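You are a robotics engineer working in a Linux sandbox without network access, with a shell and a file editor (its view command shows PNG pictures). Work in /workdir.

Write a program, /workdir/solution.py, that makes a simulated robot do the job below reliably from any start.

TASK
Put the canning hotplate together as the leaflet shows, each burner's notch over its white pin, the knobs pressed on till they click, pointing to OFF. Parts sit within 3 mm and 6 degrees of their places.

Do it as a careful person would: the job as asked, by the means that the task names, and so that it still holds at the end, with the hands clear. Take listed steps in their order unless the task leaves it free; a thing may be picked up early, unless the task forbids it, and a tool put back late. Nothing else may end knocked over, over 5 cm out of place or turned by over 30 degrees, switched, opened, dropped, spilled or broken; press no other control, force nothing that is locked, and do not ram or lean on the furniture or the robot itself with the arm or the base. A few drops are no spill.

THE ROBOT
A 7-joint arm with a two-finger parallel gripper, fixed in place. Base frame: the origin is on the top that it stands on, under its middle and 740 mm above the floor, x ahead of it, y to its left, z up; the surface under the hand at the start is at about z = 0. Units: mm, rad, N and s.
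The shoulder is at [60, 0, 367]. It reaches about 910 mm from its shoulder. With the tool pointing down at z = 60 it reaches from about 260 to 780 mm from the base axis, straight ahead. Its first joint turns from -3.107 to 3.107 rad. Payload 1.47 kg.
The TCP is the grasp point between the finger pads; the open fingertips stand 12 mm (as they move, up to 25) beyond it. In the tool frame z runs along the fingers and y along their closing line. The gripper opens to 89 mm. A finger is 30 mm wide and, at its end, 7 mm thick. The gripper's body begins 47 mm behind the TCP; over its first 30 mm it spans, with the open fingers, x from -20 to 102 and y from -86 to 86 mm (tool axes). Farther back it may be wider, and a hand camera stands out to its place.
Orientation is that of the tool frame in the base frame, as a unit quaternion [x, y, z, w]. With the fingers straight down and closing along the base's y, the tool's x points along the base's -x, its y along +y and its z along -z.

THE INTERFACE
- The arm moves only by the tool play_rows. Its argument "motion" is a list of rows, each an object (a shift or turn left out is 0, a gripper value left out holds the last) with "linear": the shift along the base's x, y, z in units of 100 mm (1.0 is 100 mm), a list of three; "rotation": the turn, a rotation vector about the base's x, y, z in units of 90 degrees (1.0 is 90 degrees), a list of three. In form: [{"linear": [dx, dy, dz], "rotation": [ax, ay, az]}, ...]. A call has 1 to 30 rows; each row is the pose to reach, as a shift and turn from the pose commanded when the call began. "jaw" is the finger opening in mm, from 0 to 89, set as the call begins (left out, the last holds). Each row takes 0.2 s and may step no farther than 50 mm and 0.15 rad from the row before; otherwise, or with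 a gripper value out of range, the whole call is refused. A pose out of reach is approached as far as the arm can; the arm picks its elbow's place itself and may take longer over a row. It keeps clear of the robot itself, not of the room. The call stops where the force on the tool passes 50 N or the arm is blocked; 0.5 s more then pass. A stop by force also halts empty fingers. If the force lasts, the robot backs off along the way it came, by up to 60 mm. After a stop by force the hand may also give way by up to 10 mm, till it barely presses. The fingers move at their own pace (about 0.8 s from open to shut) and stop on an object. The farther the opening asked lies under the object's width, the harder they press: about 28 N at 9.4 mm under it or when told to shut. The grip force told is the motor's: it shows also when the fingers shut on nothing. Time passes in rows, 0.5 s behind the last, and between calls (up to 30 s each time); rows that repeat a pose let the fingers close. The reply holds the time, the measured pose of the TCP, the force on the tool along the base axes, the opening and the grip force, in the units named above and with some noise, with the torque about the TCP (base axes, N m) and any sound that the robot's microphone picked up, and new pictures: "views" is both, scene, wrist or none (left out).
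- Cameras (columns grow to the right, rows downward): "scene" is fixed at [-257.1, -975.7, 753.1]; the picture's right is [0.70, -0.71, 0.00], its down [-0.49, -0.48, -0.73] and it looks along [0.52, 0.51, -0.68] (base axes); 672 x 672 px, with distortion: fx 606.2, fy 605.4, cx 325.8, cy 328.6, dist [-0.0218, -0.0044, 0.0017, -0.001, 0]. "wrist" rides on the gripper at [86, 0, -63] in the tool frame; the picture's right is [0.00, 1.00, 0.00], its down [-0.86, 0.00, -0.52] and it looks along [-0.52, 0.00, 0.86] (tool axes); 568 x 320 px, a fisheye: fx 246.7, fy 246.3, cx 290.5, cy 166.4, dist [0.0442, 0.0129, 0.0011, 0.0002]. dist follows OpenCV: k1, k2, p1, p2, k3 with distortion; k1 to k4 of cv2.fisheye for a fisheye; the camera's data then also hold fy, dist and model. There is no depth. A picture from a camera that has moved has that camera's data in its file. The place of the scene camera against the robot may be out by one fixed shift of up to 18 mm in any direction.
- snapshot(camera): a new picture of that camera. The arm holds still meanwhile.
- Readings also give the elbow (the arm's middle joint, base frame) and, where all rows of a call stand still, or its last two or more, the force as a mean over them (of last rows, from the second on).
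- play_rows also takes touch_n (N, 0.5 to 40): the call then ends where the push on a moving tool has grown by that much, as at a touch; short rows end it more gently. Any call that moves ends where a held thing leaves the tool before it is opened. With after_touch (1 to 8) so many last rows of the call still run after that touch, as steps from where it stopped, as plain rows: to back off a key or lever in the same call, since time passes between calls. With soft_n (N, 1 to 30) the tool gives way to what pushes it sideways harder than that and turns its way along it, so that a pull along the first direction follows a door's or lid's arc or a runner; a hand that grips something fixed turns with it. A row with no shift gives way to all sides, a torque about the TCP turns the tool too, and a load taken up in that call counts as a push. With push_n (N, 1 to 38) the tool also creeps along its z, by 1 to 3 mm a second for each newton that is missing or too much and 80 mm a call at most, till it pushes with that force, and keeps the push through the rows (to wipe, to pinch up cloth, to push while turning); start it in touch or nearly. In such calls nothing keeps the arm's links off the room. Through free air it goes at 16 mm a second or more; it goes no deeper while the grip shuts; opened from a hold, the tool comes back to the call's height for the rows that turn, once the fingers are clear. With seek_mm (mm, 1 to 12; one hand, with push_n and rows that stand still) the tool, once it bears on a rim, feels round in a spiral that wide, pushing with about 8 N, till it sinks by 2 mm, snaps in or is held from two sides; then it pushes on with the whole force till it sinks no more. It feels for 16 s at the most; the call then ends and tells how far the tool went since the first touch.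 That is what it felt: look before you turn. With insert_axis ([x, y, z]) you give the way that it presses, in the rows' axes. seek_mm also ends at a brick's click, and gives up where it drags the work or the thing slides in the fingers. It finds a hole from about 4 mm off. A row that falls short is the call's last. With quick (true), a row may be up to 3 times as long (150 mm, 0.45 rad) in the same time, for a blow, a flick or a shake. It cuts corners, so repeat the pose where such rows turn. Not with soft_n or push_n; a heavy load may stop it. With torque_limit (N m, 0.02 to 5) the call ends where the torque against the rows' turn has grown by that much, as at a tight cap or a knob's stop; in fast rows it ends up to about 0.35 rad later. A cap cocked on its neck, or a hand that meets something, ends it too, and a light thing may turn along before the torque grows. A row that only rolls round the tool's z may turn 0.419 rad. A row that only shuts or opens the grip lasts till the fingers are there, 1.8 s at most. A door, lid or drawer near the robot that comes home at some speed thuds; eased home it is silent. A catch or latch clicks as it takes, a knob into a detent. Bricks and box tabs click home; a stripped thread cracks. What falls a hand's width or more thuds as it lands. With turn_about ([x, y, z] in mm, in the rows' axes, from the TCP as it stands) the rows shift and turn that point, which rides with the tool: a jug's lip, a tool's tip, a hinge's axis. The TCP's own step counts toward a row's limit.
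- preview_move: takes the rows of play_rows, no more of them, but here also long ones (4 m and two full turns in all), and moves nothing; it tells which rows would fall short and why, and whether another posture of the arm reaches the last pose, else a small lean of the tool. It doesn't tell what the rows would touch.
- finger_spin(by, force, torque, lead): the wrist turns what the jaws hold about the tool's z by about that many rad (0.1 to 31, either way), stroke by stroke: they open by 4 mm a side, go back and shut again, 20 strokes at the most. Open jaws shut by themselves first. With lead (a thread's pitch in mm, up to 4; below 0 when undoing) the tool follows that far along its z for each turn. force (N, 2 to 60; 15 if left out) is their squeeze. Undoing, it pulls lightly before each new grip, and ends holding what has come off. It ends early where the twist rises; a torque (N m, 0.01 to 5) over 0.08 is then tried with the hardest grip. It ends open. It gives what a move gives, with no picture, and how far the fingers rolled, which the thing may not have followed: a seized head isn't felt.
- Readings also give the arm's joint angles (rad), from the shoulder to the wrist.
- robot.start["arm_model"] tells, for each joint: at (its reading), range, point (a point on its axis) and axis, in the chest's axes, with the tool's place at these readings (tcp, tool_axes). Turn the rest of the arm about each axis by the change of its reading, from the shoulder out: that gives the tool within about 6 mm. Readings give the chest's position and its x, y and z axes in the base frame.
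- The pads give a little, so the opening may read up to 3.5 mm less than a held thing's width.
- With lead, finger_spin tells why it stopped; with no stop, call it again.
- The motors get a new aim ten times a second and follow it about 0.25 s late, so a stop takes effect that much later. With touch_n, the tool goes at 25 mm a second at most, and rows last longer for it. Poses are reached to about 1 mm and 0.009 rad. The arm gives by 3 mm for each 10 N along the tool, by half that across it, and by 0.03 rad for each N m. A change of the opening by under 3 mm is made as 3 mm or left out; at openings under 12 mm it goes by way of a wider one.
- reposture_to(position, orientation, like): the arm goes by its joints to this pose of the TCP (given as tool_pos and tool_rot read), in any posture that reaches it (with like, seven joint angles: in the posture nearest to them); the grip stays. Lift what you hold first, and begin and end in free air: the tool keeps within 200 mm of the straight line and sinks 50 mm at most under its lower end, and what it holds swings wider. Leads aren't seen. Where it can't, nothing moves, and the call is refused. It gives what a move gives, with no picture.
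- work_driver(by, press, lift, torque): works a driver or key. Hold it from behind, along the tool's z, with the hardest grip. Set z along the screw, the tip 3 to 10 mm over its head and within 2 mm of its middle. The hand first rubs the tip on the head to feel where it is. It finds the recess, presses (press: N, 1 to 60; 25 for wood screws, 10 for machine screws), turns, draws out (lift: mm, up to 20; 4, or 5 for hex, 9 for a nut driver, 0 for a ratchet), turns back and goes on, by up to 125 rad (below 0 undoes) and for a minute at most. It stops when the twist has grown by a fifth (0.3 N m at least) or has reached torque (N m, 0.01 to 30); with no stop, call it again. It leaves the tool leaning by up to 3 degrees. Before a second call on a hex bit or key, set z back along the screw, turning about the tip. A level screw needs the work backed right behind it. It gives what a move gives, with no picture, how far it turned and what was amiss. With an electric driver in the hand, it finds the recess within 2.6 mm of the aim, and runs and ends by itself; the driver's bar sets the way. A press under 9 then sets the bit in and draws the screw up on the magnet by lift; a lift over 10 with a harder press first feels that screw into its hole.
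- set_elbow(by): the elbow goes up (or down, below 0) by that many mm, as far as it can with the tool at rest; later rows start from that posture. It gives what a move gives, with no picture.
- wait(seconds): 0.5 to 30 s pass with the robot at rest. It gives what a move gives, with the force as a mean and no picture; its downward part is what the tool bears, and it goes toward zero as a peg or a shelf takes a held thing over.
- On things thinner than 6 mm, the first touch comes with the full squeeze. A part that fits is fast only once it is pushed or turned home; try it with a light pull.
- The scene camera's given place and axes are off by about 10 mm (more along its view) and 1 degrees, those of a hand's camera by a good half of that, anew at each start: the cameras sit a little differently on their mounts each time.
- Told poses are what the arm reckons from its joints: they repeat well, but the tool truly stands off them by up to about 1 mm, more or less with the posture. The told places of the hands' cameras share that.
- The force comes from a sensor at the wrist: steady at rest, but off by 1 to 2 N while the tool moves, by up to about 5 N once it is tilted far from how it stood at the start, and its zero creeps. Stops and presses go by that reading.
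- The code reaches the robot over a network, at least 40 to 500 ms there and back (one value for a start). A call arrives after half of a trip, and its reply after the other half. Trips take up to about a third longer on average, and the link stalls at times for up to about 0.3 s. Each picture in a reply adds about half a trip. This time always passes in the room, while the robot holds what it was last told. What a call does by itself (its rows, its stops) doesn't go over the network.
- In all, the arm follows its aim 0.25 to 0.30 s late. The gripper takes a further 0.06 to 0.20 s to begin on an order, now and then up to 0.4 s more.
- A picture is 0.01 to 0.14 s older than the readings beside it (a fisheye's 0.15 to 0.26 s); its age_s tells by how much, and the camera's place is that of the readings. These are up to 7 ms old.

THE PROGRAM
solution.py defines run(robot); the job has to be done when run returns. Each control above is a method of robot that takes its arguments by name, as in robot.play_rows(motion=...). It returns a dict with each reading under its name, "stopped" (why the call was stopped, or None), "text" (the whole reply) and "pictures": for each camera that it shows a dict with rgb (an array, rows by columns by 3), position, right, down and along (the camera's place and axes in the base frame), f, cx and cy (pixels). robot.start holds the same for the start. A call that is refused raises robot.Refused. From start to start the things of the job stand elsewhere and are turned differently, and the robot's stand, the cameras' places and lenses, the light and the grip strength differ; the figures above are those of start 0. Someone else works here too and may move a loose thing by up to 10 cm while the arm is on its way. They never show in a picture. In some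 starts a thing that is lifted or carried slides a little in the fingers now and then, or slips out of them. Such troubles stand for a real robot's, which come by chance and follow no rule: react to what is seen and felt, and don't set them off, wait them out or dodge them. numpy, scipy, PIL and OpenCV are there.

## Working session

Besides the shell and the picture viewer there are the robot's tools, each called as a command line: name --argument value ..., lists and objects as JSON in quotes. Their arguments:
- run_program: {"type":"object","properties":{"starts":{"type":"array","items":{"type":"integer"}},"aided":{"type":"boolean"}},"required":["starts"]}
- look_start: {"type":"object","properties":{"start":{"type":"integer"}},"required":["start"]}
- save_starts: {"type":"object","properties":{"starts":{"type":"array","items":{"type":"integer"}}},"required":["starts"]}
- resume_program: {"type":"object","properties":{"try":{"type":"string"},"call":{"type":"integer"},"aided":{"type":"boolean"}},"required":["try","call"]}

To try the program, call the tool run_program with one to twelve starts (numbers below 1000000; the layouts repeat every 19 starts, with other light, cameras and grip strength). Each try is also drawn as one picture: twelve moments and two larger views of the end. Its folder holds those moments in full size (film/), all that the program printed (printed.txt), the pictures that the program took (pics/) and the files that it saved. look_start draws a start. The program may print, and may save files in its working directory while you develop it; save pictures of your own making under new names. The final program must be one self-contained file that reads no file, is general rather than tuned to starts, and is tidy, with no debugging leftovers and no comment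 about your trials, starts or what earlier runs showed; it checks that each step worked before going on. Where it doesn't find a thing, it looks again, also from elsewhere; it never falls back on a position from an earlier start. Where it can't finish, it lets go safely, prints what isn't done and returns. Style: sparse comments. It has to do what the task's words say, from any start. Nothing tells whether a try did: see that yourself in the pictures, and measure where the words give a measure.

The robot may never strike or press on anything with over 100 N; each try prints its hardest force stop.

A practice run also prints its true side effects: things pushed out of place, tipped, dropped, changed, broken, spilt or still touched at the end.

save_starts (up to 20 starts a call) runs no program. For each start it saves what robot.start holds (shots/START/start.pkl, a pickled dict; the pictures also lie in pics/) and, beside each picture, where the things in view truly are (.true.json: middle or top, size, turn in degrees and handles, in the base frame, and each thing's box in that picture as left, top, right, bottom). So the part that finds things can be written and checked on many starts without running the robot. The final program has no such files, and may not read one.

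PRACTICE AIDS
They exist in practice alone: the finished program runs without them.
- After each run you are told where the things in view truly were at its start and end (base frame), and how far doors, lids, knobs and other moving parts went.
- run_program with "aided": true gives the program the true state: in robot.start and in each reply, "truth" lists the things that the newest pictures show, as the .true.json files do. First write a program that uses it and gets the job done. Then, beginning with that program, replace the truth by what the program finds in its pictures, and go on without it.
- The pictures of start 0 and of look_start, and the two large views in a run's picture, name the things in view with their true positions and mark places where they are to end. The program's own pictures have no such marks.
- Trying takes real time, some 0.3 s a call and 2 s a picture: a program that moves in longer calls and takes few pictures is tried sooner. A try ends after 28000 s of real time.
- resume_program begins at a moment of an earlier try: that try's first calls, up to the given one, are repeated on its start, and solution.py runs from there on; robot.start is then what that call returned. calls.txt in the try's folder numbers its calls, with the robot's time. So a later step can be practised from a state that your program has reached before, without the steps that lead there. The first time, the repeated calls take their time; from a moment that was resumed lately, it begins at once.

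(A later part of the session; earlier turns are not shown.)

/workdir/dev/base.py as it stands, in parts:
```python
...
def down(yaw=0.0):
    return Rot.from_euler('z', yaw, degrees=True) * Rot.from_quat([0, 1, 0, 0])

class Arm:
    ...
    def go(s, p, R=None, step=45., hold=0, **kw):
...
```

View /workdir/dev/b.png

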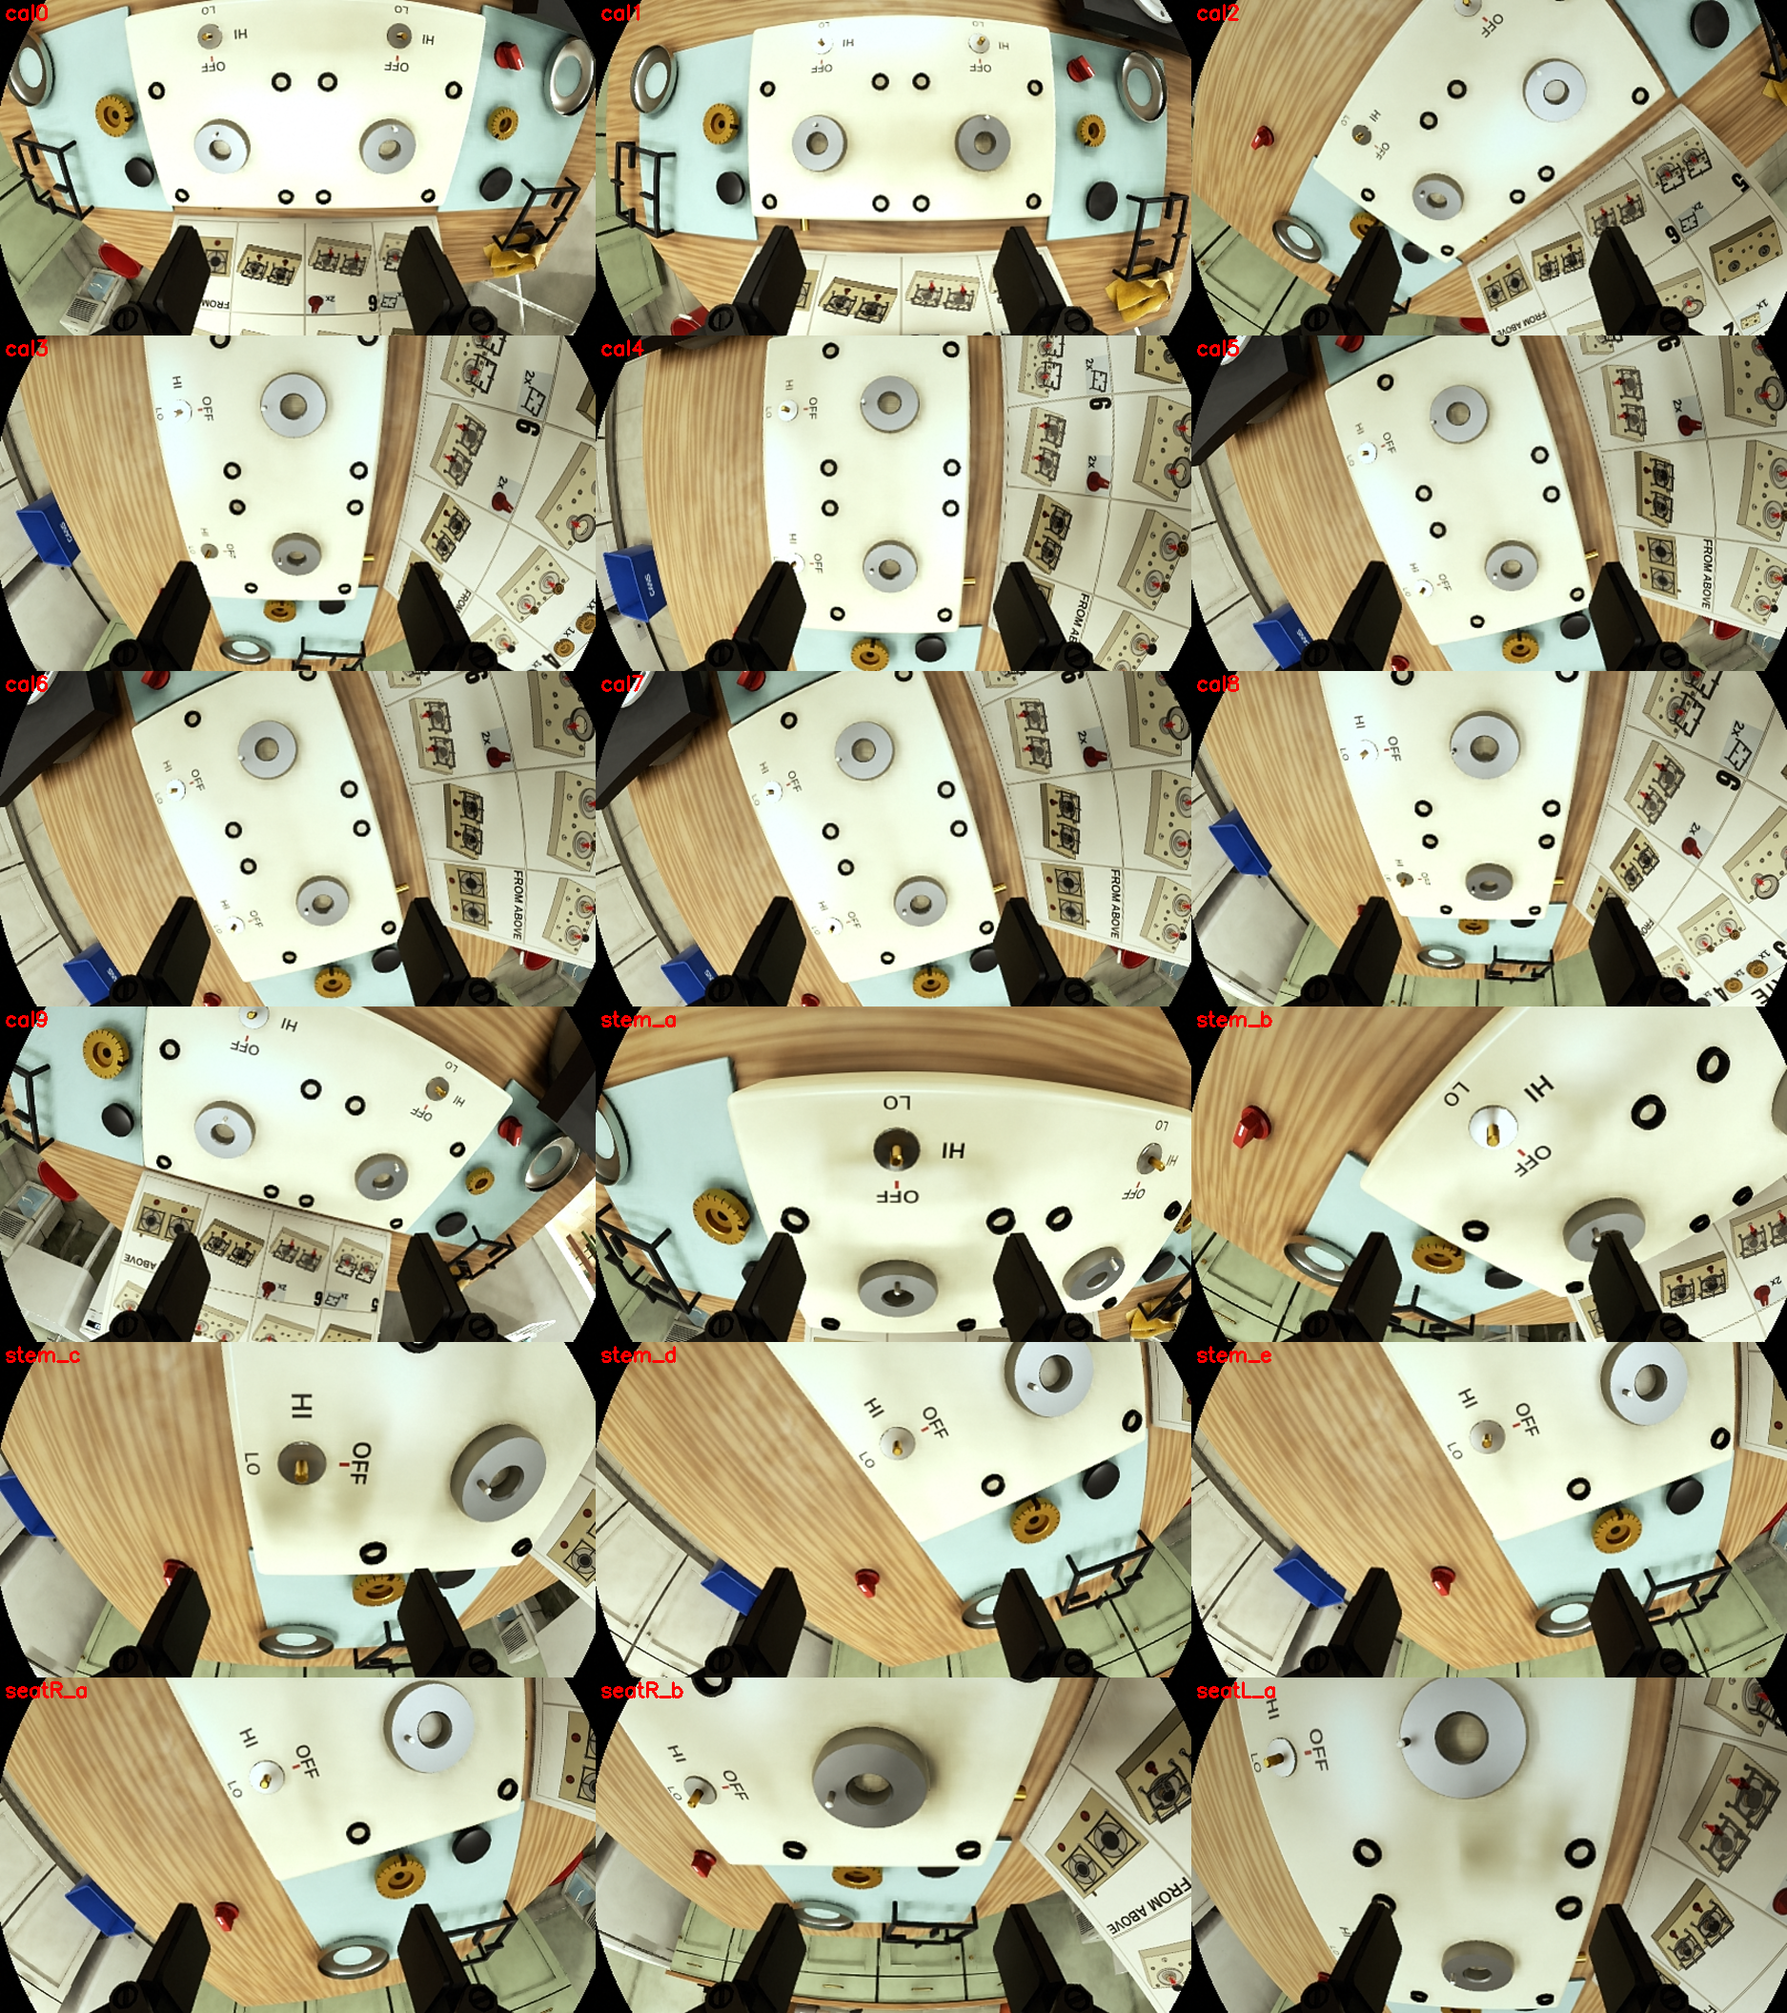

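```bash
cd /workdir; cat > dev/cam.py <<'E'
import numpy as np, cv2, pickle
from scipy.spatial.transform import Rotation as Rot
from scipy.optimize import least_squares

class View:
    def __init__(s, pic, reply=None):
        s.rgb = pic['rgb']; s.pos0 = np.array(pic['position'], float)
        M = np.array([pic['right'], pic['down'], pic['along']], float).T
        u, _, vt = np.linalg.svd(M); s.M0 = u @ vt
        s.f = np.array([pic['f'], pic.get('fy', pic['f'])]); s.c = np.array([pic['cx'], pic['cy']])
        s.k = np.array(pic['dist'], float); s.fish = pic['model'] == 'fisheye'
        s.reply = reply; s.set(np.zeros(6))
    def set(s, e):
        s.pos = s.pos0 + s.M0 @ e[:3]; s.M = s.M0 @ Rot.from_rotvec(e[3:6]).as_matrix()
    def proj(s, P):
        q = (np.asarray(P, float) - s.pos) @ s.M
        if s.fish:
            r = np.hypot(q[..., 0], q[..., 1]) + 1e-9; t = np.arctan2(r, q[..., 2]); t2 = t * t
            d = t * (1 + t2 * (s.k[0] + t2 * (s.k[1] + t2 * (s.k[2] + t2 * s.k[3]))))
            return q[..., :2] * (d / r)[..., None] * s.f + s.c
        x, y = q[..., 0] / q[..., 2], q[..., 1] / q[..., 2]; r2 = x * x + y * y; k = s.k
        g = 1 + r2 * (k[0] + r2 * (k[1] + r2 * k[4]))
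        return np.stack([x * g + 2 * k[2] * x * y + k[3] * (r2 + 2 * x * x), y * g + k[2] * (r2 + 2 * y * y) + 2 * k[3] * x * y], -1) * s.f + s.c
    def ray(s, uv):
        m = (np.asarray(uv, float) - s.c) / s.f; d = np.linalg.norm(m, axis=-1) + 1e-12
        if s.fish:
            t = d.copy()
            for _ in range(12):
                t2 = t * t; t = d / (1 + t2 * (s.k[0] + t2 * (s.k[1] + t2 * (s.k[2] + t2 * s.k[3]))))
            q = np.concatenate([m * (np.sin(t) / d)[..., None], np.cos(t)[..., None]], -1)
        else:
            n = cv2.undistortPoints(m.reshape(-1, 1, 2), np.eye(3), s.k).reshape(m.shape)
            q = np.concatenate([n, np.ones_like(d)[..., None]], -1); q /= np.linalg.norm(q, axis=-1, keepdims=True)
        return q @ s.M.T
    def hit(s, uv, z):
        r = s.ray(uv); return s.pos + r * ((z - s.pos[2]) / r[..., 2])[..., None]
    def ortho(s, c, half, z, res=0.5, img=None):
        g = np.arange(-half, half + 1e-6, res); X, Y = np.meshgrid(c[0] + g, c[1] + g, indexing='ij')
        uv = s.proj(np.stack([X, Y, np.full_like(X, z)], -1)).astype(np.float32)
        return cv2.remap(s.rgb if img is None else img, uv[..., 0], uv[..., 1], cv2.INTER_CUBIC)
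def load(path, cam='wrist'):
    r = pickle.load(open(path, 'rb')); return View(r['pictures'][cam], r)
E
cat > dev/ba1.py <<'E'
import sys; sys.path.insert(0,'dev')
from cam import *
import glob
def grom(v, P):
    c = P[:2].copy()
    uv = v.proj(P)
    if not (14 < uv[0] < 554 and 14 < uv[1] < 306): return None
    for it, half in enumerate((22, 12.5, 12.5)):
        o = v.ortho(c, half, P[2], 0.25).astype(np.float32).mean(2)
        g = np.arange(-half, half + 1e-6, 0.25); X, Y = np.meshgrid(g, g, indexing='ij'); rr = np.hypot(X, Y)
        if it == 0:
            k = np.arange(-11, 11.01, .25); kr = np.hypot(*np.meshgrid(k, k)); T = -((kr > 5.5) & (kr < 8.5)).astype(np.float32)
            m = cv2.matchTemplate(o, T, cv2.TM_CCOEFF_NORMED); i = np.unravel_index(m.argmax(), m.shape)
            if m.max() < 0.6: return None
            c = c + (np.array(i) - (np.array(m.shape) - 1) / 2) * .25
        else:
            hi = np.percentile(o[(rr > 11) & (rr < 12.5)], 50); lo = np.percentile(o, 5)
            if np.percentile(o[(rr > 11.5) & (rr < 12.5)], 2) < 0.6 * hi: return None
            w = (o < (hi + lo) / 2).astype(np.uint8) * (rr < 12.5)
            cs, _ = cv2.findContours(w.astype(np.uint8), cv2.RETR_EXTERNAL, cv2.CHAIN_APPROX_NONE)
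            mo = cv2.moments(max(cs, key=cv2.contourArea)); c = c + np.array([mo['m01'], mo['m10']]) / mo['m00'] * .25 - half
    return v.proj(np.r_[c, P[2]])
for run, names in (('003_start17', ['cal%d' % i for i in range(10)] + 'stem_a stem_b stem_c stem_d stem_e seatR_a seatR_b seatL_a seatL_b'.split()), ('002_start0', 'hp_all seatL seatR stemL stemR leafB0 leafB1 leafB2 leafB3 headL capS supR left_all'.split())):
    vs = [load(f'runs/{run}/{n}.pkl') for n in names]
    v = vs[0]; R = Rot.from_quat(v.reply['tool_rot']); print('cam in tool', R.inv().apply(v.pos0 - v.reply['tool_pos']), R.inv().apply(v.M0.T).round(3))
    G = np.array([[270 + u, -330 + w, 58.] for u in (-27, 101) for w in (-149, -21, 21, 149)])
    e = np.zeros(10)
    for rep in range(3):
        obs = [(i, j, grom(v, G[j])) for i, v in enumerate(vs) for j in range(8)]; obs = [o for o in obs if o[2] is not None]
        f0, c0 = vs[0].f.copy(), vs[0].c.copy()
        def res(x, intr=0):
            for v in vs:
                v.set(x[:6])
                if intr: v.f = f0 + x[6:8]; v.c = c0 + x[8:10]
            G = x[10:].reshape(8, 3)
            return np.concatenate([vs[i].proj(G[j]) - uv for i, j, uv in obs] + [x[6:10] * (0.001 if intr else 1)])
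        r = least_squares(res, np.r_[e, G.ravel()], loss='soft_l1', f_scale=.5, x_scale=np.r_[[1] * 3, [.003] * 3, [1] * 28])
        e = r.x[:10]; G = r.x[10:].reshape(8, 3); res(r.x)
        print(len(obs), 'rms', r.fun.std().round(3), e[:3].round(2), np.degrees(e[3:6]).round(2))
    print((G - [270, -330, 0]).round(2))
    F = r.fun[:-4].reshape(-1, 2)
    for i in range(len(vs)):
        m = [k for k, o in enumerate(obs) if o[0] == i]
        if m: print(names[i], len(m), F[m].mean(0).round(2), F[m].std(0).round(2))
    r = least_squares(res, r.x, args=(1,), loss='soft_l1', f_scale=.5, x_scale=np.r_[[1] * 3, [.003] * 3, [1] * 28])
    print('with intr', r.fun.std().round(3), r.x[:3].round(2), np.degrees(r.x[3:6]).round(2), r.x[6:10].round(2)); print((r.x[10:].reshape(8, 3) - [270, -330, 0]).round(2))
E
python3 dev/ba1.py
```

```text
Traceback (most recent call last):
  File "/workdir/dev/ba1.py", line 25, in <module>
    v = vs[0]; R = Rot.from_quat(v.reply['tool_rot']); print('cam in tool', R.inv().apply(v.pos0 - v.reply['tool_pos']), R.inv().apply(v.M0.T).round(3))
                                 ~~~~~~~^^^^^^^^^^^^
KeyError: 'tool_rot'
```

```bash
cd /workdir; python3 -c "
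import pickle
r=pickle.load(open('runs/003_start17/cal0.pkl','rb')); print(r.keys(), r['text']); print({k:v for k,v in r['pictures']['wrist'].items() if k!='rgb'})
"; sed -i "s/^    v = vs\[0\]; R = Rot.*$//" dev/ba1.py; python3 dev/ba1.py
```

```text
dict_keys(['stopped', 'text', 'taken', 'pictures']) taken
{'position': array([ 179.8, -329.1,  298.9]), 'right': array([-2.e-04,  1.e+00, -7.e-04]), 'down': array([8.56e-01, 6.00e-04, 5.17e-01]), 'along': array([ 5.17e-01, -6.00e-04, -8.56e-01]), 'f': 246.7, 'cx': 290.5, 'cy': 166.4, 'fy': 246.3, 'dist': array([0.0442, 0.0129, 0.0011, 0.0002]), 'model': 'fisheye', 'age_s': 0.24}
0 rms 0.0 [0. 0. 0.] [0. 0. 0.]
0 rms 0.0 [0. 0. 0.] [0. 0. 0.]
0 rms 0.0 [0. 0. 0.] [0. 0. 0.]
[[ -27. -149.   58.]
 [ -27.  -21.   58.]
 [ -27.   21.   58.]
 [ -27.  149.   58.]
 [ 101. -149.   58.]
 [ 101.  -21.   58.]
 [ 101.   21.   58.]
 [ 101.  149.   58.]]
with intr 0.0 [0. 0. 0.] [0. 0. 0.] [0. 0. 0. 0.]
[[ -27. -149.   58.]
 [ -27.  -21.   58.]
 [ -27.   21.   58.]
 [ -27.  149.   58.]
 [ 101. -149.   58.]
 [ 101.  -21.   58.]
 [ 101.   21.   58.]
 [ 101.  149.   58.]]
2 rms 0.0 [ 0.72 -3.7  -1.47] [ 0.57  0.24 -0.32]
2 rms 0.0 [ 0.72 -3.7  -1.47] [ 0.57  0.24 -0.32]
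2 rms 0.0 [ 0.72 -3.7  -1.47] [ 0.57  0.24 -0.32]
[[ -27.   -149.     58.  ]
 [ -27.    -21.     58.  ]
 [ -27.     21.     58.  ]
 [ -27.63  149.32   58.2 ]
 [ 101.   -149.     58.  ]
 [ 101.    -21.     58.  ]
 [ 101.     21.     58.  ]
 [  97.71  149.48   58.46]]
left_all 2 [-0. -0.] [0. 0.]
with intr 0.0 [ 0.72 -3.7  -1.47] [ 0.57  0.24 -0.32] [0. 0. 0. 0.]
[[ -27.   -149.     58.  ]
 [ -27.    -21.     58.  ]
 [ -27.     21.     58.  ]
 [ -27.63  149.32   58.2 ]
 [ 101.   -149.     58.  ]
 [ 101.    -21.     58.  ]
 [ 101.     21.     58.  ]
 [  97.71  149.48   58.46]]
```

```bash
cd /workdir; python3 - <<'E'
import sys; sys.path.insert(0,'dev')
from cam import *
ims=[]
for n in ['cal0','cal1','cal4']:
    v=load(f'runs/003_start17/{n}.pkl'); o=v.ortho([270,-330],200,58,0.7)[::-1,::-1,::-1].copy()
    for k in range(-200,201,50):
        p=int((k+200)/0.7); cv2.line(o,(p,0),(p,600),(0,0,255),1); cv2.line(o,(0,p),(600,p),(0,0,255),1)
    ims.append(o)
cv2.imwrite('dev/a.png',np.hstack(ims))
E
```

```text
(no output)
```

View /workdir/dev/a.png

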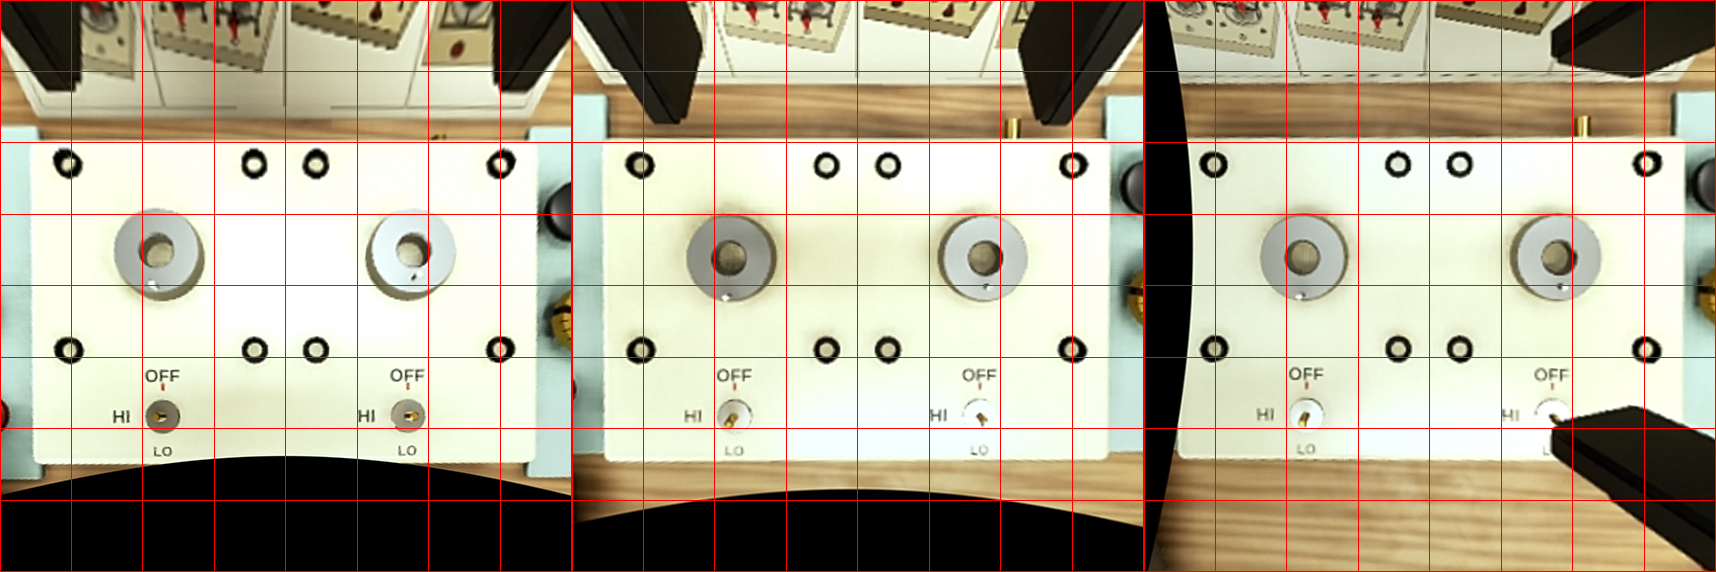

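```bash
cd /workdir; sed -i "s/for u in (-27, 101) for w in (-149, -21, 21, 149)/for u in (-45, 85) for w in (-151, -21, 21, 151)/" dev/ba1.py; python3 dev/ba1.py
```

```text
57 rms 0.11 [ 1.59  3.34 -0.44] [ 0.58 -0.38 -0.06]
61 rms 0.118 [ 1.56  3.45 -0.59] [ 0.6  -0.37 -0.06]
61 rms 0.121 [ 1.53  3.4  -0.52] [ 0.59 -0.37 -0.07]
[[ -44.53 -150.59   60.26]
 [ -44.65  -21.42   59.58]
 [ -44.66   21.63   59.57]
 [ -44.74  150.91   59.63]
 [  84.84 -151.06   59.46]
 [  84.47  -21.3    59.98]
 [  84.44   21.66   59.69]
 [  84.67  151.17   59.21]]
cal0 7 [-0.02  0.14] [0.1  0.12]
cal1 8 [ 0.05 -0.06] [0.08 0.15]
cal2 6 [0.1  0.14] [0.11 0.09]
cal3 4 [ 0.04 -0.  ] [0.09 0.06]
cal4 6 [ 0.   -0.09] [0.08 0.06]
cal5 7 [-0.06  0.06] [0.05 0.07]
cal6 7 [-0.04 -0.02] [0.08 0.06]
cal7 7 [0.02 0.05] [0.06 0.06]
cal8 3 [-0.07 -0.18] [0.2  0.01]
cal9 4 [-0.04 -0.23] [0.12 0.04]
stem_e 1 [-0.01 -0.05] [0. 0.]
seatR_a 1 [0.   0.07] [0. 0.]
with intr 0.117 [ 1.21  4.18 -0.45] [ 0.61 -0.57 -0.07] [-0.3  -0.62 -1.12  0.49]
[[ -44.63 -150.94   60.16]
 [ -44.73  -21.48   59.71]
 [ -44.75   21.63   59.69]
 [ -44.85  151.35   59.5 ]
 [  84.91 -151.21   59.56]
 [  84.51  -21.34   60.09]
 [  84.48   21.66   59.81]
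 [  84.81  151.39   59.14]]
35 rms 0.15 [-4.07  5.69 -3.66] [-0.16  0.04  0.13]
23 rms 0.113 [-4.63  4.59 -2.7 ] [-0.21  0.09  0.21]
23 rms 0.122 [-4.5   5.43 -3.41] [-0.16  0.07  0.19]
[[ -45.57 -150.39   59.07]
 [ -45.2   -21.66   58.72]
 [ -45.17   21.42   59.2 ]
 [ -44.85  150.33   59.1 ]
 [  83.82 -150.59   58.88]
 [  84.16  -21.74   58.36]
 [  84.09   21.34   58.71]
 [  84.12  150.32   59.18]]
hp_all 6 [0.01 0.03] [0.12 0.04]
seatL 3 [-0.05 -0.14] [0.13 0.08]
seatR 3 [-0.08  0.1 ] [0.05 0.05]
stemL 1 [ 0.34 -0.  ] [0. 0.]
stemR 1 [ 0.27 -0.06] [0. 0.]
leafB0 1 [-0.    0.21] [0. 0.]
leafB1 3 [-0.02 -0.19] [0.04 0.07]
leafB2 3 [-0.03  0.1 ] [0.02 0.12]
leafB3 1 [0.   0.04] [0. 0.]
left_all 1 [ 0. -0.] [0. 0.]
with intr 0.09 [-3.85  8.57 -9.38] [-0.94 -1.4  -0.07] [ 1.5   3.07 -6.22  3.71]
[[ -45.   -150.11   64.17]
 [ -44.66  -21.4    64.05]
 [ -44.54   21.64   64.01]
 [ -43.85  151.71   61.08]
 [  82.9  -150.15   64.46]
 [  83.35  -21.32   63.78]
 [  83.5    21.74   63.58]
 [  83.73  150.82   63.54]]
```

```bash
cd /workdir; cat > dev/kin.py <<'E'
import numpy as np, pickle
from scipy.spatial.transform import Rotation as Rot
class Kin:
    def __init__(s, start):
        m = start['arm_model']; C = np.array(start['chest axes']).T; o = np.array(start['chest position'])
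        s.at = np.array(m['at']); s.lim = np.array(m['range'])
        s.pt = np.array(m['point']) @ C.T + o; s.ax = np.array(m['axis']) @ C.T
        s.ax /= np.linalg.norm(s.ax, axis=1)[:, None]
        s.tcp = C @ m['tcp'] + o; s.rot = Rot.from_matrix(C @ np.array(m['tool_axes']).T).as_matrix()
    def fk(s, q):
        Rs = Rot.from_rotvec(s.ax * (q - s.at)[:, None]).as_matrix()
        R, t = np.eye(3), np.zeros(3); pts, axs = [], []
        for i in range(7):
            pts.append(R @ s.pt[i] + t); axs.append(R @ s.ax[i])
            t = t + R @ (s.pt[i] - Rs[i] @ s.pt[i]); R = R @ Rs[i]
        return R @ s.tcp + t, R @ s.rot, np.array(pts), np.array(axs)
    def ik(s, p, R, like, iters=60):
        q = np.array(like, float)
        for _ in range(iters):
            P, M, pts, axs = s.fk(q)
            e = np.r_[(p - P) / 300, Rot.from_matrix(R @ M.T).as_rotvec()]
            J = np.vstack([np.cross(axs, P - pts).T / 300, axs.T])
            Ji = J.T @ np.linalg.inv(J @ J.T + 1e-4 * np.eye(6))
            d = Ji @ e + 0.3 * (np.eye(7) - Ji @ J) @ (like - q)
            q = np.clip(q + d / max(1, np.abs(d).max() / 0.3), s.lim[:, 0], s.lim[:, 1])
        return q, np.linalg.norm(e[:3]) * 300, np.linalg.norm(e[3:])
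E
python3 - <<'E'
import sys; sys.path.insert(0,'/workdir/dev')
from kin import *; from cam import *
np.set_printoptions(precision=2,suppress=True,linewidth=150)
S=[pickle.load(open(f'/workdir/shots/{s}/start.pkl','rb')) for s in range(19)]
k=Kin(S[0])
P,M,pts,axs=k.fk(np.zeros(7)); print(P,M,pts,axs,sep='\n')
for s in S: 
    P,M,_,_=k.fk(np.array(s['joint angles'])); print((P-s['tool_pos']).round(1), s['chest position'], s['arm_model']['point'][0],end=' | ')
ims=[]
for s in (16,15,14,5):
    v=View(S[s]['pictures']['scene']); o=v.ortho([50,0],300,100,1.25)[::-1,::-1,::-1].copy()
    for t in range(-300,301,50):
        p=int((t+300)/1.25); cv2.line(o,(p,0),(p,600),(0,0,255),1); cv2.line(o,(0,p),(600,p),(0,0,255),1)
    ims.append(o)
v=load('/workdir/runs/002_start0/left_all.pkl'); v.set(np.r_[-4.5,5.43,-3.41,np.radians([-.16,.07,.19])])
w=load('/workdir/runs/002_start0/stemL.pkl'); w.set(np.r_[-4.5,5.43,-3.41,np.radians([-.16,.07,.19])])
for v in (v,w):
    o=v.ortho([50,0],300,100,1.25); o=(255*(o/255.)**.6).astype(np.uint8)[::-1,::-1,::-1].copy()
    for t in range(-300,301,50):
        p=int((t+300)/1.25); cv2.line(o,(p,0),(p,600),(0,0,255),1); cv2.line(o,(0,p),(600,p),(0,0,255),1)
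    ims.append(o)
cv2.imwrite('/workdir/dev/a.png',np.vstack([np.hstack(ims[:3]),np.hstack(ims[3:])]))
E
```

```text
[ -41.14    0.11 1249.28]
[[-1. -0. -0.]
 [ 0. -1.  0.]
 [-0.  0.  1.]]
[[  59.9    -0.01  367.  ]
 [  59.9    -0.01  367.  ]
 [  59.89   -0.06  660.  ]
 [ 112.45   -0.06  660.06]
 [  34.98   -0.04 1002.51]
 [  34.98   -0.04 1002.51]
 [ -41.04    0.05 1099.48]]
[[ 0.  0.  1.]
 [ 0.  1.  0.]
 [ 0.  0.  1.]
 [ 0.  1. -0.]
 [-0.  0.  1.]
 [ 0.  1. -0.]
 [-0.  0.  1.]]
[ 0.1 -0.   0.2] [-0.1, 0.0, 367.0] [60.0, 0.0, 0.0] | [0.  0.1 0.3] [-0.1, -0.2, 367.0] [60.0, 0.0, 0.0] | [-0.1  0.7 -0.3] [0.0, -0.1, 367.0] [60.0, 0.0, 0.0] | [ 0.9 -0.6  0.8] [-0.1, 0.0, 366.7] [60.0, 0.0, 0.0] | [ 0.1 -0.   0.2] [0.0, 0.1, 366.8] [60.0, 0.0, 0.0] | [-0.  -0.3  0.1] [0.1, 0.0, 367.1] [60.0, 0.0, 0.0] | [ 0.2 -0.1  0.3] [0.1, 0.1, 367.0] [60.0, 0.0, 0.0] | [-0.2 -0.4  0.7] [0.1, -0.1, 367.0] [60.0, 0.0, 0.0] | [-0.4  0.1 -0.3] [0.0, 0.1, 367.1] [60.0, 0.0, 0.0] | [-0.3 -0.2  0.1] [-0.0, 0.1, 367.0] [60.0, 0.0, 0.0] | [ 0.5 -0.6  0.2] [0.0, 0.1, 367.0] [60.0, 0.0, 0.0] | [-0.3 -0.4 -0.4] [0.2, 0.0, 367.0] [60.0, 0.0, 0.0] | [-0.5 -0.2  0.2] [-0.1, -0.1, 367.1] [60.0, 0.0, 0.0] | [-0.2 -0.1 -0.1] [-0.1, -0.0, 367.0] [60.0, 0.0, 0.0] | [-0.2 -0.4  0.1] [0.1, -0.1, 367.1] [60.0, 0.0, 0.0] | [ 0.3 -0.3  0.7] [0.1, -0.0, 367.1] [60.0, 0.0, 0.0] | [-0.3  0.2  0.1] [0.1, -0.1, 367.0] [60.0, 0.0, 0.0] | [-0.1  0.3  0.3] [0.2, 0.1, 367.1] [60.0, 0.0, 0.0] | [-0.2 -0.8  1.2] [-0.1, -0.0, 367.2] [60.0, 0.0, 0.0] | 
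```

View /workdir/dev/a.png

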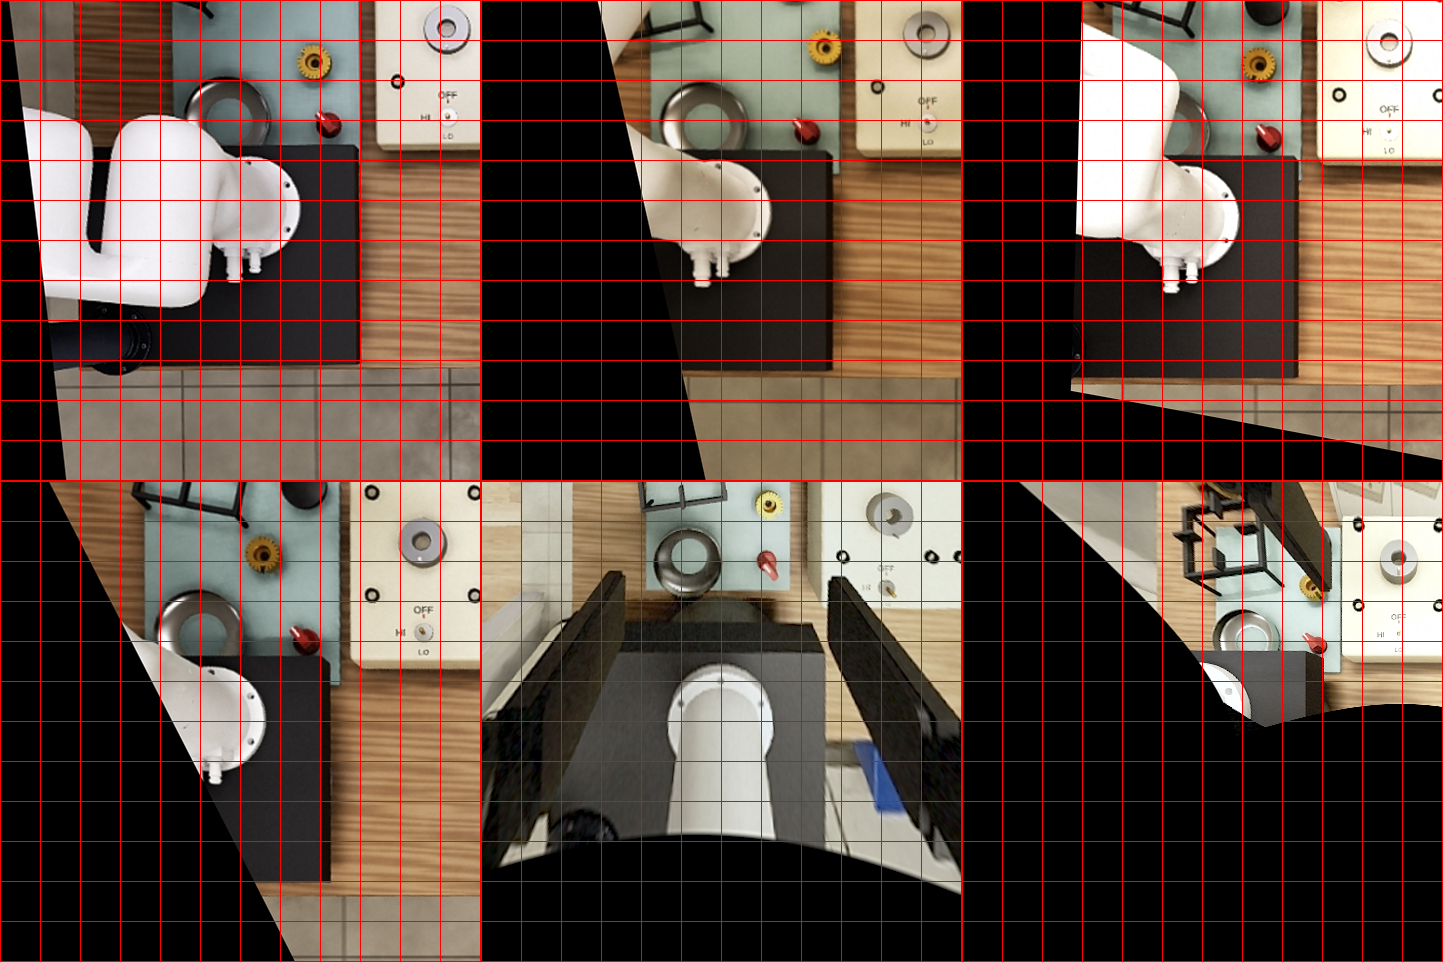

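```bash
cd /workdir; cat > dev/base2.py <<'E'
def wrap(a): return (a + np.pi) % (2 * np.pi) - np.pi
def posture(k, p, R, flip=False):
    M = R.as_matrix(); w = np.array(p) - M[:, 2] * 247
    az = np.arctan2(w[1], w[0] - 60); yaw = np.arctan2(-M[1, 0], -M[0, 0])
    like = np.array([az, 0.2, 0, 2.2, 0, 0.8, wrap(np.pi + az - yaw)])
    if flip: like[4:] = [flip * 2.9, -0.6, wrap(like[6] - flip * 2.9)]
    like[6] = np.clip(like[6], -3, 3)
    return k.ik(np.array(p, float), M, like)
def repo(a, k, p, R, flip=False):
    q, ep, er = posture(k, p, R, flip)
    try:
        a.last = a.r.reposture_to(position=[float(x) for x in p], orientation=[float(x) for x in R.as_quat()], like=[float(x) for x in q])
    except a.r.Refused as e:
        print('   refused', q.round(2), round(ep, 1), str(e)[:150]); return False
    a.p = np.array(p, float); a.R = R
    return q
E
cat > dev/e3.py <<'E'
def run(robot):
    a = Arm(robot); k = Kin(robot.start)
    a.go(a.p, jaw=30, hold=5)
    def test(name, tgt, yaw, lean, flip, up=130):
        tgt = np.array(tgt, float); az = np.arctan2(tgt[1], tgt[0]-60)
        R = Rot.from_rotvec(np.radians(lean) * np.array([-np.sin(az), np.cos(az), 0])) * down(yaw)
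        h = tgt + np.array([np.cos(az)*30, np.sin(az)*30, up]) * [lean>=0,lean>=0,1] - np.array([np.cos(az)*40, np.sin(az)*40, 0])*(lean<0)
        repo(a, k, [330, -50, 300] if lean >= 0 else [300,-500,300], down(180))
        q = repo(a, k, h, R, flip)
        if q is False: print(name, yaw, lean, flip, 'no hover'); return
        d = tgt - h
        r = robot.preview_move(motion=[dict(linear=[d[0]/100, d[1]/100, d[2]/200]), dict(linear=list(d/100))])
        print(name, yaw, lean, flip, q.round(2), np.round(a.last['joint angles'], 2), r['text'][:170])
        a.go(h + [0,0,80])
    for yaw in (90, 270):
        for lean, flip in ((0,0),(8,0),(15,0),(0,1),(0,-1)):
            test('ring', (244,55,20), yaw, lean, flip)
    for yaw in (40, 220):
        for lean, flip in ((0,0),(10,0),(20,0),(30,0),(0,1),(0,-1),(10,1)):
            test('knob', (180,-80,30), yaw, lean, flip)
    for lean, flip in ((10,0),(20,0),(30,0)):
        test('knob', (180,-80,30), 146, lean, flip)
    for yaw in (90, 160, 230):
        for lean, flip in ((0,0),(8,0)):
            test('head', (257,-65,25), yaw, lean, flip)
E
cat dev/base.py dev/kin.py dev/base2.py dev/e3.py > solution.py
```

```text
(no output)
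```

run_program --starts '[17]' --aided true

```text
start 17: the program ran to its end; ended at 288 s after 131 calls; force stops 0; side effects: none; picture: runs/004_start17/film.png
truly, at the start (base frame, mm): canning hotplate middle [270.0, -330.0, 40.0], turned -90.0 degrees; drip ring middle [187.0, 55.0, 16.0], turned -90.0 degrees; large burner head middle [257.0, -577.0, 19.0], turned 168.0 degrees; large burner cap middle [367.0, -36.0, 16.0], turned -29.0 degrees; pan support middle [430.0, 95.0, 28.0], turned 0.0 degrees; drip ring middle [167.0, -744.0, 16.0], turned 92.0 degrees; small burner head middle [267.0, -69.0, 19.0], turned 58.0 degrees; small burner cap middle [346.0, -568.0, 16.0], turned 171.0 degrees; pan support middle [347.0, -766.0, 28.0], turned -11.0 degrees; canning hotplate knob middle [180.0, -80.0, 21.0], turned -50.0 degrees; canning hotplate knob middle [32.0, -581.0, 13.0], turned -9.0 degrees; canning hotplate leaflet middle [530.0, -330.0, 133.0], turned -90.0 degrees
truly, at the end (base frame, mm): canning hotplate middle [270.0, -330.0, 40.0], turned -90.0 degrees; drip ring middle [187.0, 55.0, 16.0], turned -90.0 degrees; large burner head middle [257.0, -577.0, 19.0], turned 168.0 degrees; large burner cap middle [367.0, -36.0, 16.0], turned -29.0 degrees; pan support middle [430.0, 95.0, 28.0], turned 0.0 degrees; drip ring middle [167.0, -744.0, 16.0], turned 92.0 degrees; small burner head middle [267.0, -69.0, 19.0], turned 58.0 degrees; small burner cap middle [346.0, -568.0, 16.0], turned 171.0 degrees; pan support middle [347.0, -766.0, 28.0], turned -11.0 degrees; canning hotplate knob middle [180.0, -80.0, 21.0], turned -50.0 degrees; canning hotplate knob middle [32.0, -581.0, 13.0], turned -9.0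 degrees; burner board middle [275.0, 5.0, 4.0], turned -90.0 degrees; canning hotplate leaflet middle [530.0, -330.0, 133.0], turned -90.0 degrees; yellow napkin middle [544.0, 122.0, 21.0], its own corners [[592.0, 222.0, 5.0], [539.0, 141.0, 1.0], [528.0, 23.0, 1.0], [559.0, 144.0, 57.0]], 16% lying open
-0.66 -1.28] [-1.51  0.07  0.96  2.62  3.06 -0.66 -1.18] every row is in reach
knob 220 0 0 [-0.59 -0.98 -0.    3.16 -0.    0.86 -1.29] [ 0.12 -1.44 -1.18  3.16 -1.19  1.44 -0.56] would fall short: row 1, 2 (row 1: joint 2, 4 at its end (1 is at the shoulder); short by 60.0 mm and 0.0 rad; no clear posture reaches the last pose from here; it does w
knob 220 10 0 [-0.59 -0.65  0.    3.1   0.    0.86 -1.29] [-0.57 -0.64 -0.03  3.1  -0.02  0.86 -1.27] every row is in reach
knob 220 20 0 [-0.59 -0.42  0.    2.96  0.    0.95 -1.29] [-0.57 -0.42 -0.02  2.96 -0.01  0.95 -1.27] every row is in reach
knob 220 30 0 [-0.59 -0.22  0.    2.81  0.    1.07 -1.29] [-0.56 -0.22 -0.03  2.82 -0.01  1.07 -1.28] every row is in reach
knob 220 0 1 [-0.5  -0.14 -0.08  2.75  3.05 -0.53  1.88] [-0.28 -0.14 -0.27  2.76  3.06 -0.52  1.96] would fall short: row 1, 2 (row 1: joint 5 at its end (1 is at the shoulder); short by 19.0 mm and 0.0 rad; no clear posture reaches the last pose from here; it does with
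knob 220 0 -1 [-0.67 -0.14  0.08  2.75 -3.05 -0.53  1.83] [-0.93 -0.15  0.3   2.76 -3.05 -0.52  1.74] would fall short: row 1, 2 (row 1: joint 5 at its end (1 is at the shoulder); short by 19.0 mm and 0.0 rad; no clear posture reaches the last pose from here; it does with
knob 220 10 1 [-0.61  0.04  0.02  2.62  3.05 -0.66  1.86] [-1.49  0.06  0.93  2.62  3.07 -0.65  1.95] every row is in reach
knob 146 10 0 [-0.59 -0.65 -0.    3.1  -0.    0.86  0.  ] [-0.58 -0.64 -0.01  3.1  -0.01  0.86  0.01] every row is in reach
knob 146 20 0 [-0.59 -0.42 -0.    2.96 -0.    0.95  0.01] [-0.57 -0.42 -0.02  2.96 -0.01  0.95  0.01] every row is in reach
knob 146 30 0 [-0.59 -0.22 -0.    2.81 -0.    1.07  0.01] [-0.56 -0.22 -0.03  2.82 -0.01  1.06  0.01] every row is in reach
head 90 0 0 [-0.32 -0.47 -0.    3.05 -0.    0.55  1.25] [-0.33 -0.46  0.01  3.05  0.01  0.55  1.24] every row is in reach
head 90 8 0 [-0.32 -0.34 -0.    2.93 -0.    0.69  1.25] [-0.33 -0.34  0.01  2.93  0.    0.69  1.25] every row is in reach
head 160 0 0 [-0.32 -0.47 -0.    3.05 -0.    0.55  0.03] [-0.31 -0.46 -0.02  3.05 -0.01  0.55  0.04] every row is in reach
head 160 8 0 [-0.32 -0.34 -0.    2.93 -0.    0.69  0.03] [-0.29 -0.35 -0.03  2.93 -0.02  0.7   0.05] every row is in reach
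head 230 0 0 [-0.32 -0.47 -0.    3.05 -0.    0.55 -1.19] [-0.32 -0.46 -0.    3.05 -0.    0.56 -1.19] every row is in reach
head 230 8 0 [-0.32 -0.34  0.    2.93  0.    0.69 -1.19] [-0.32 -0.34  0.    2.93 -0.    0.69 -1.19] every row is in reach
```

```bash
cd /workdir; head -19 runs/004_start17/printed.txt | cut -c1-230
```

```text
ring 90 0 0 [ 0.29 -0.52 -0.    3.11 -0.    0.55  1.86] [ 0.29 -0.52 -0.    3.11 -0.    0.55  1.86] every row is in reach
ring 90 8 0 [ 0.29 -0.39  0.    2.99  0.    0.68  1.86] [ 0.27 -0.39  0.03  2.99  0.02  0.68  1.85] every row is in reach
ring 90 15 0 [ 0.29 -0.27  0.    2.88  0.    0.8   1.86] [ 0.26 -0.27  0.03  2.88  0.01  0.79  1.86] every row is in reach
ring 90 0 1 [ 0.26  0.04  0.03  2.59  3.05 -0.51 -1.28] [-0.4   0.04  0.72  2.6   3.08 -0.51 -1.2 ] every row is in reach
   refused [-0.18 -0.68 -0.    2.71 -0.    1.11 -0.18] 0.0 it found no way there; nothing moved
ring 90 0 -1 [ 0.32  0.04 -0.03  2.59 -3.05 -0.51 -1.28] [ 0.91  0.05 -0.64  2.59 -3.08 -0.51 -1.36] every row is in reach
ring 270 0 0 [ 0.29 -0.52  0.    3.11 -0.    0.55 -1.28] [ 0.31 -0.52 -0.03  3.11 -0.03  0.55 -1.26] every row is in reach
ring 270 8 0 [ 0.29 -0.39  0.    2.99  0.    0.68 -1.28] [ 0.31 -0.39 -0.02  2.99 -0.01  0.68 -1.28] every row is in reach
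ring 270 15 0 [ 0.29 -0.27  0.    2.88  0.    0.8  -1.28] [ 0.29 -0.27  0.    2.88  0.    0.8  -1.28] every row is in reach
ring 270 0 1 [ 0.26  0.04  0.03  2.59  3.05 -0.51  1.86] [-0.35  0.04  0.67  2.6   3.08 -0.51  1.94] every row is in reach
   refused [-0.18 -0.68 -0.    2.71 -0.    1.11 -0.18] 0.0 it found no way there; nothing moved
ring 270 0 -1 [ 0.32  0.04 -0.03  2.59 -3.05 -0.51  1.86] [ 1.02  0.05 -0.75  2.59 -3.08 -0.51  1.79] every row is in reach
   refused [-0.59 -0.98 -0.    3.16 -0.    0.86  1.85] 58.2 it found no way there; nothing moved
knob 40 0 0 no hover
knob 40 10 0 [-0.59 -0.65  0.    3.1   0.    0.86  1.85] [-0.6  -0.64  0.02  3.1   0.02  0.86  1.85] every row is in reach
knob 40 20 0 [-0.59 -0.42  0.    2.96  0.    0.95  1.85] [-0.6  -0.41  0.01  2.96  0.    0.95  1.85] every row is in reach
knob 40 30 0 [-0.59 -0.22  0.    2.81  0.    1.07  1.85] [-0.59 -0.21  0.    2.81  0.    1.07  1.85] every row is in reach
knob 40 0 1 [-0.5  -0.14 -0.08  2.75  3.05 -0.53 -1.26] [-0.19 -0.15 -0.34  2.76  3.04 -0.53 -1.14] would fall short: row 1, 2 (row 1: joint 5 at its end (1 is at the shoulder); short by 19.0 mm and 0.0 rad; no clear posture reach
knob 40 0 -1 [-0.67 -0.14  0.08  2.75 -3.05 -0.53 -1.32] [-0.91 -0.14  0.28  2.76 -3.06 -0.53 -1.4 ] would fall short: row 1, 2 (row 1: joint 5 at its end (1 is at the shoulder); short by 19.0 mm and 0.0 rad; no clear posture reac
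```

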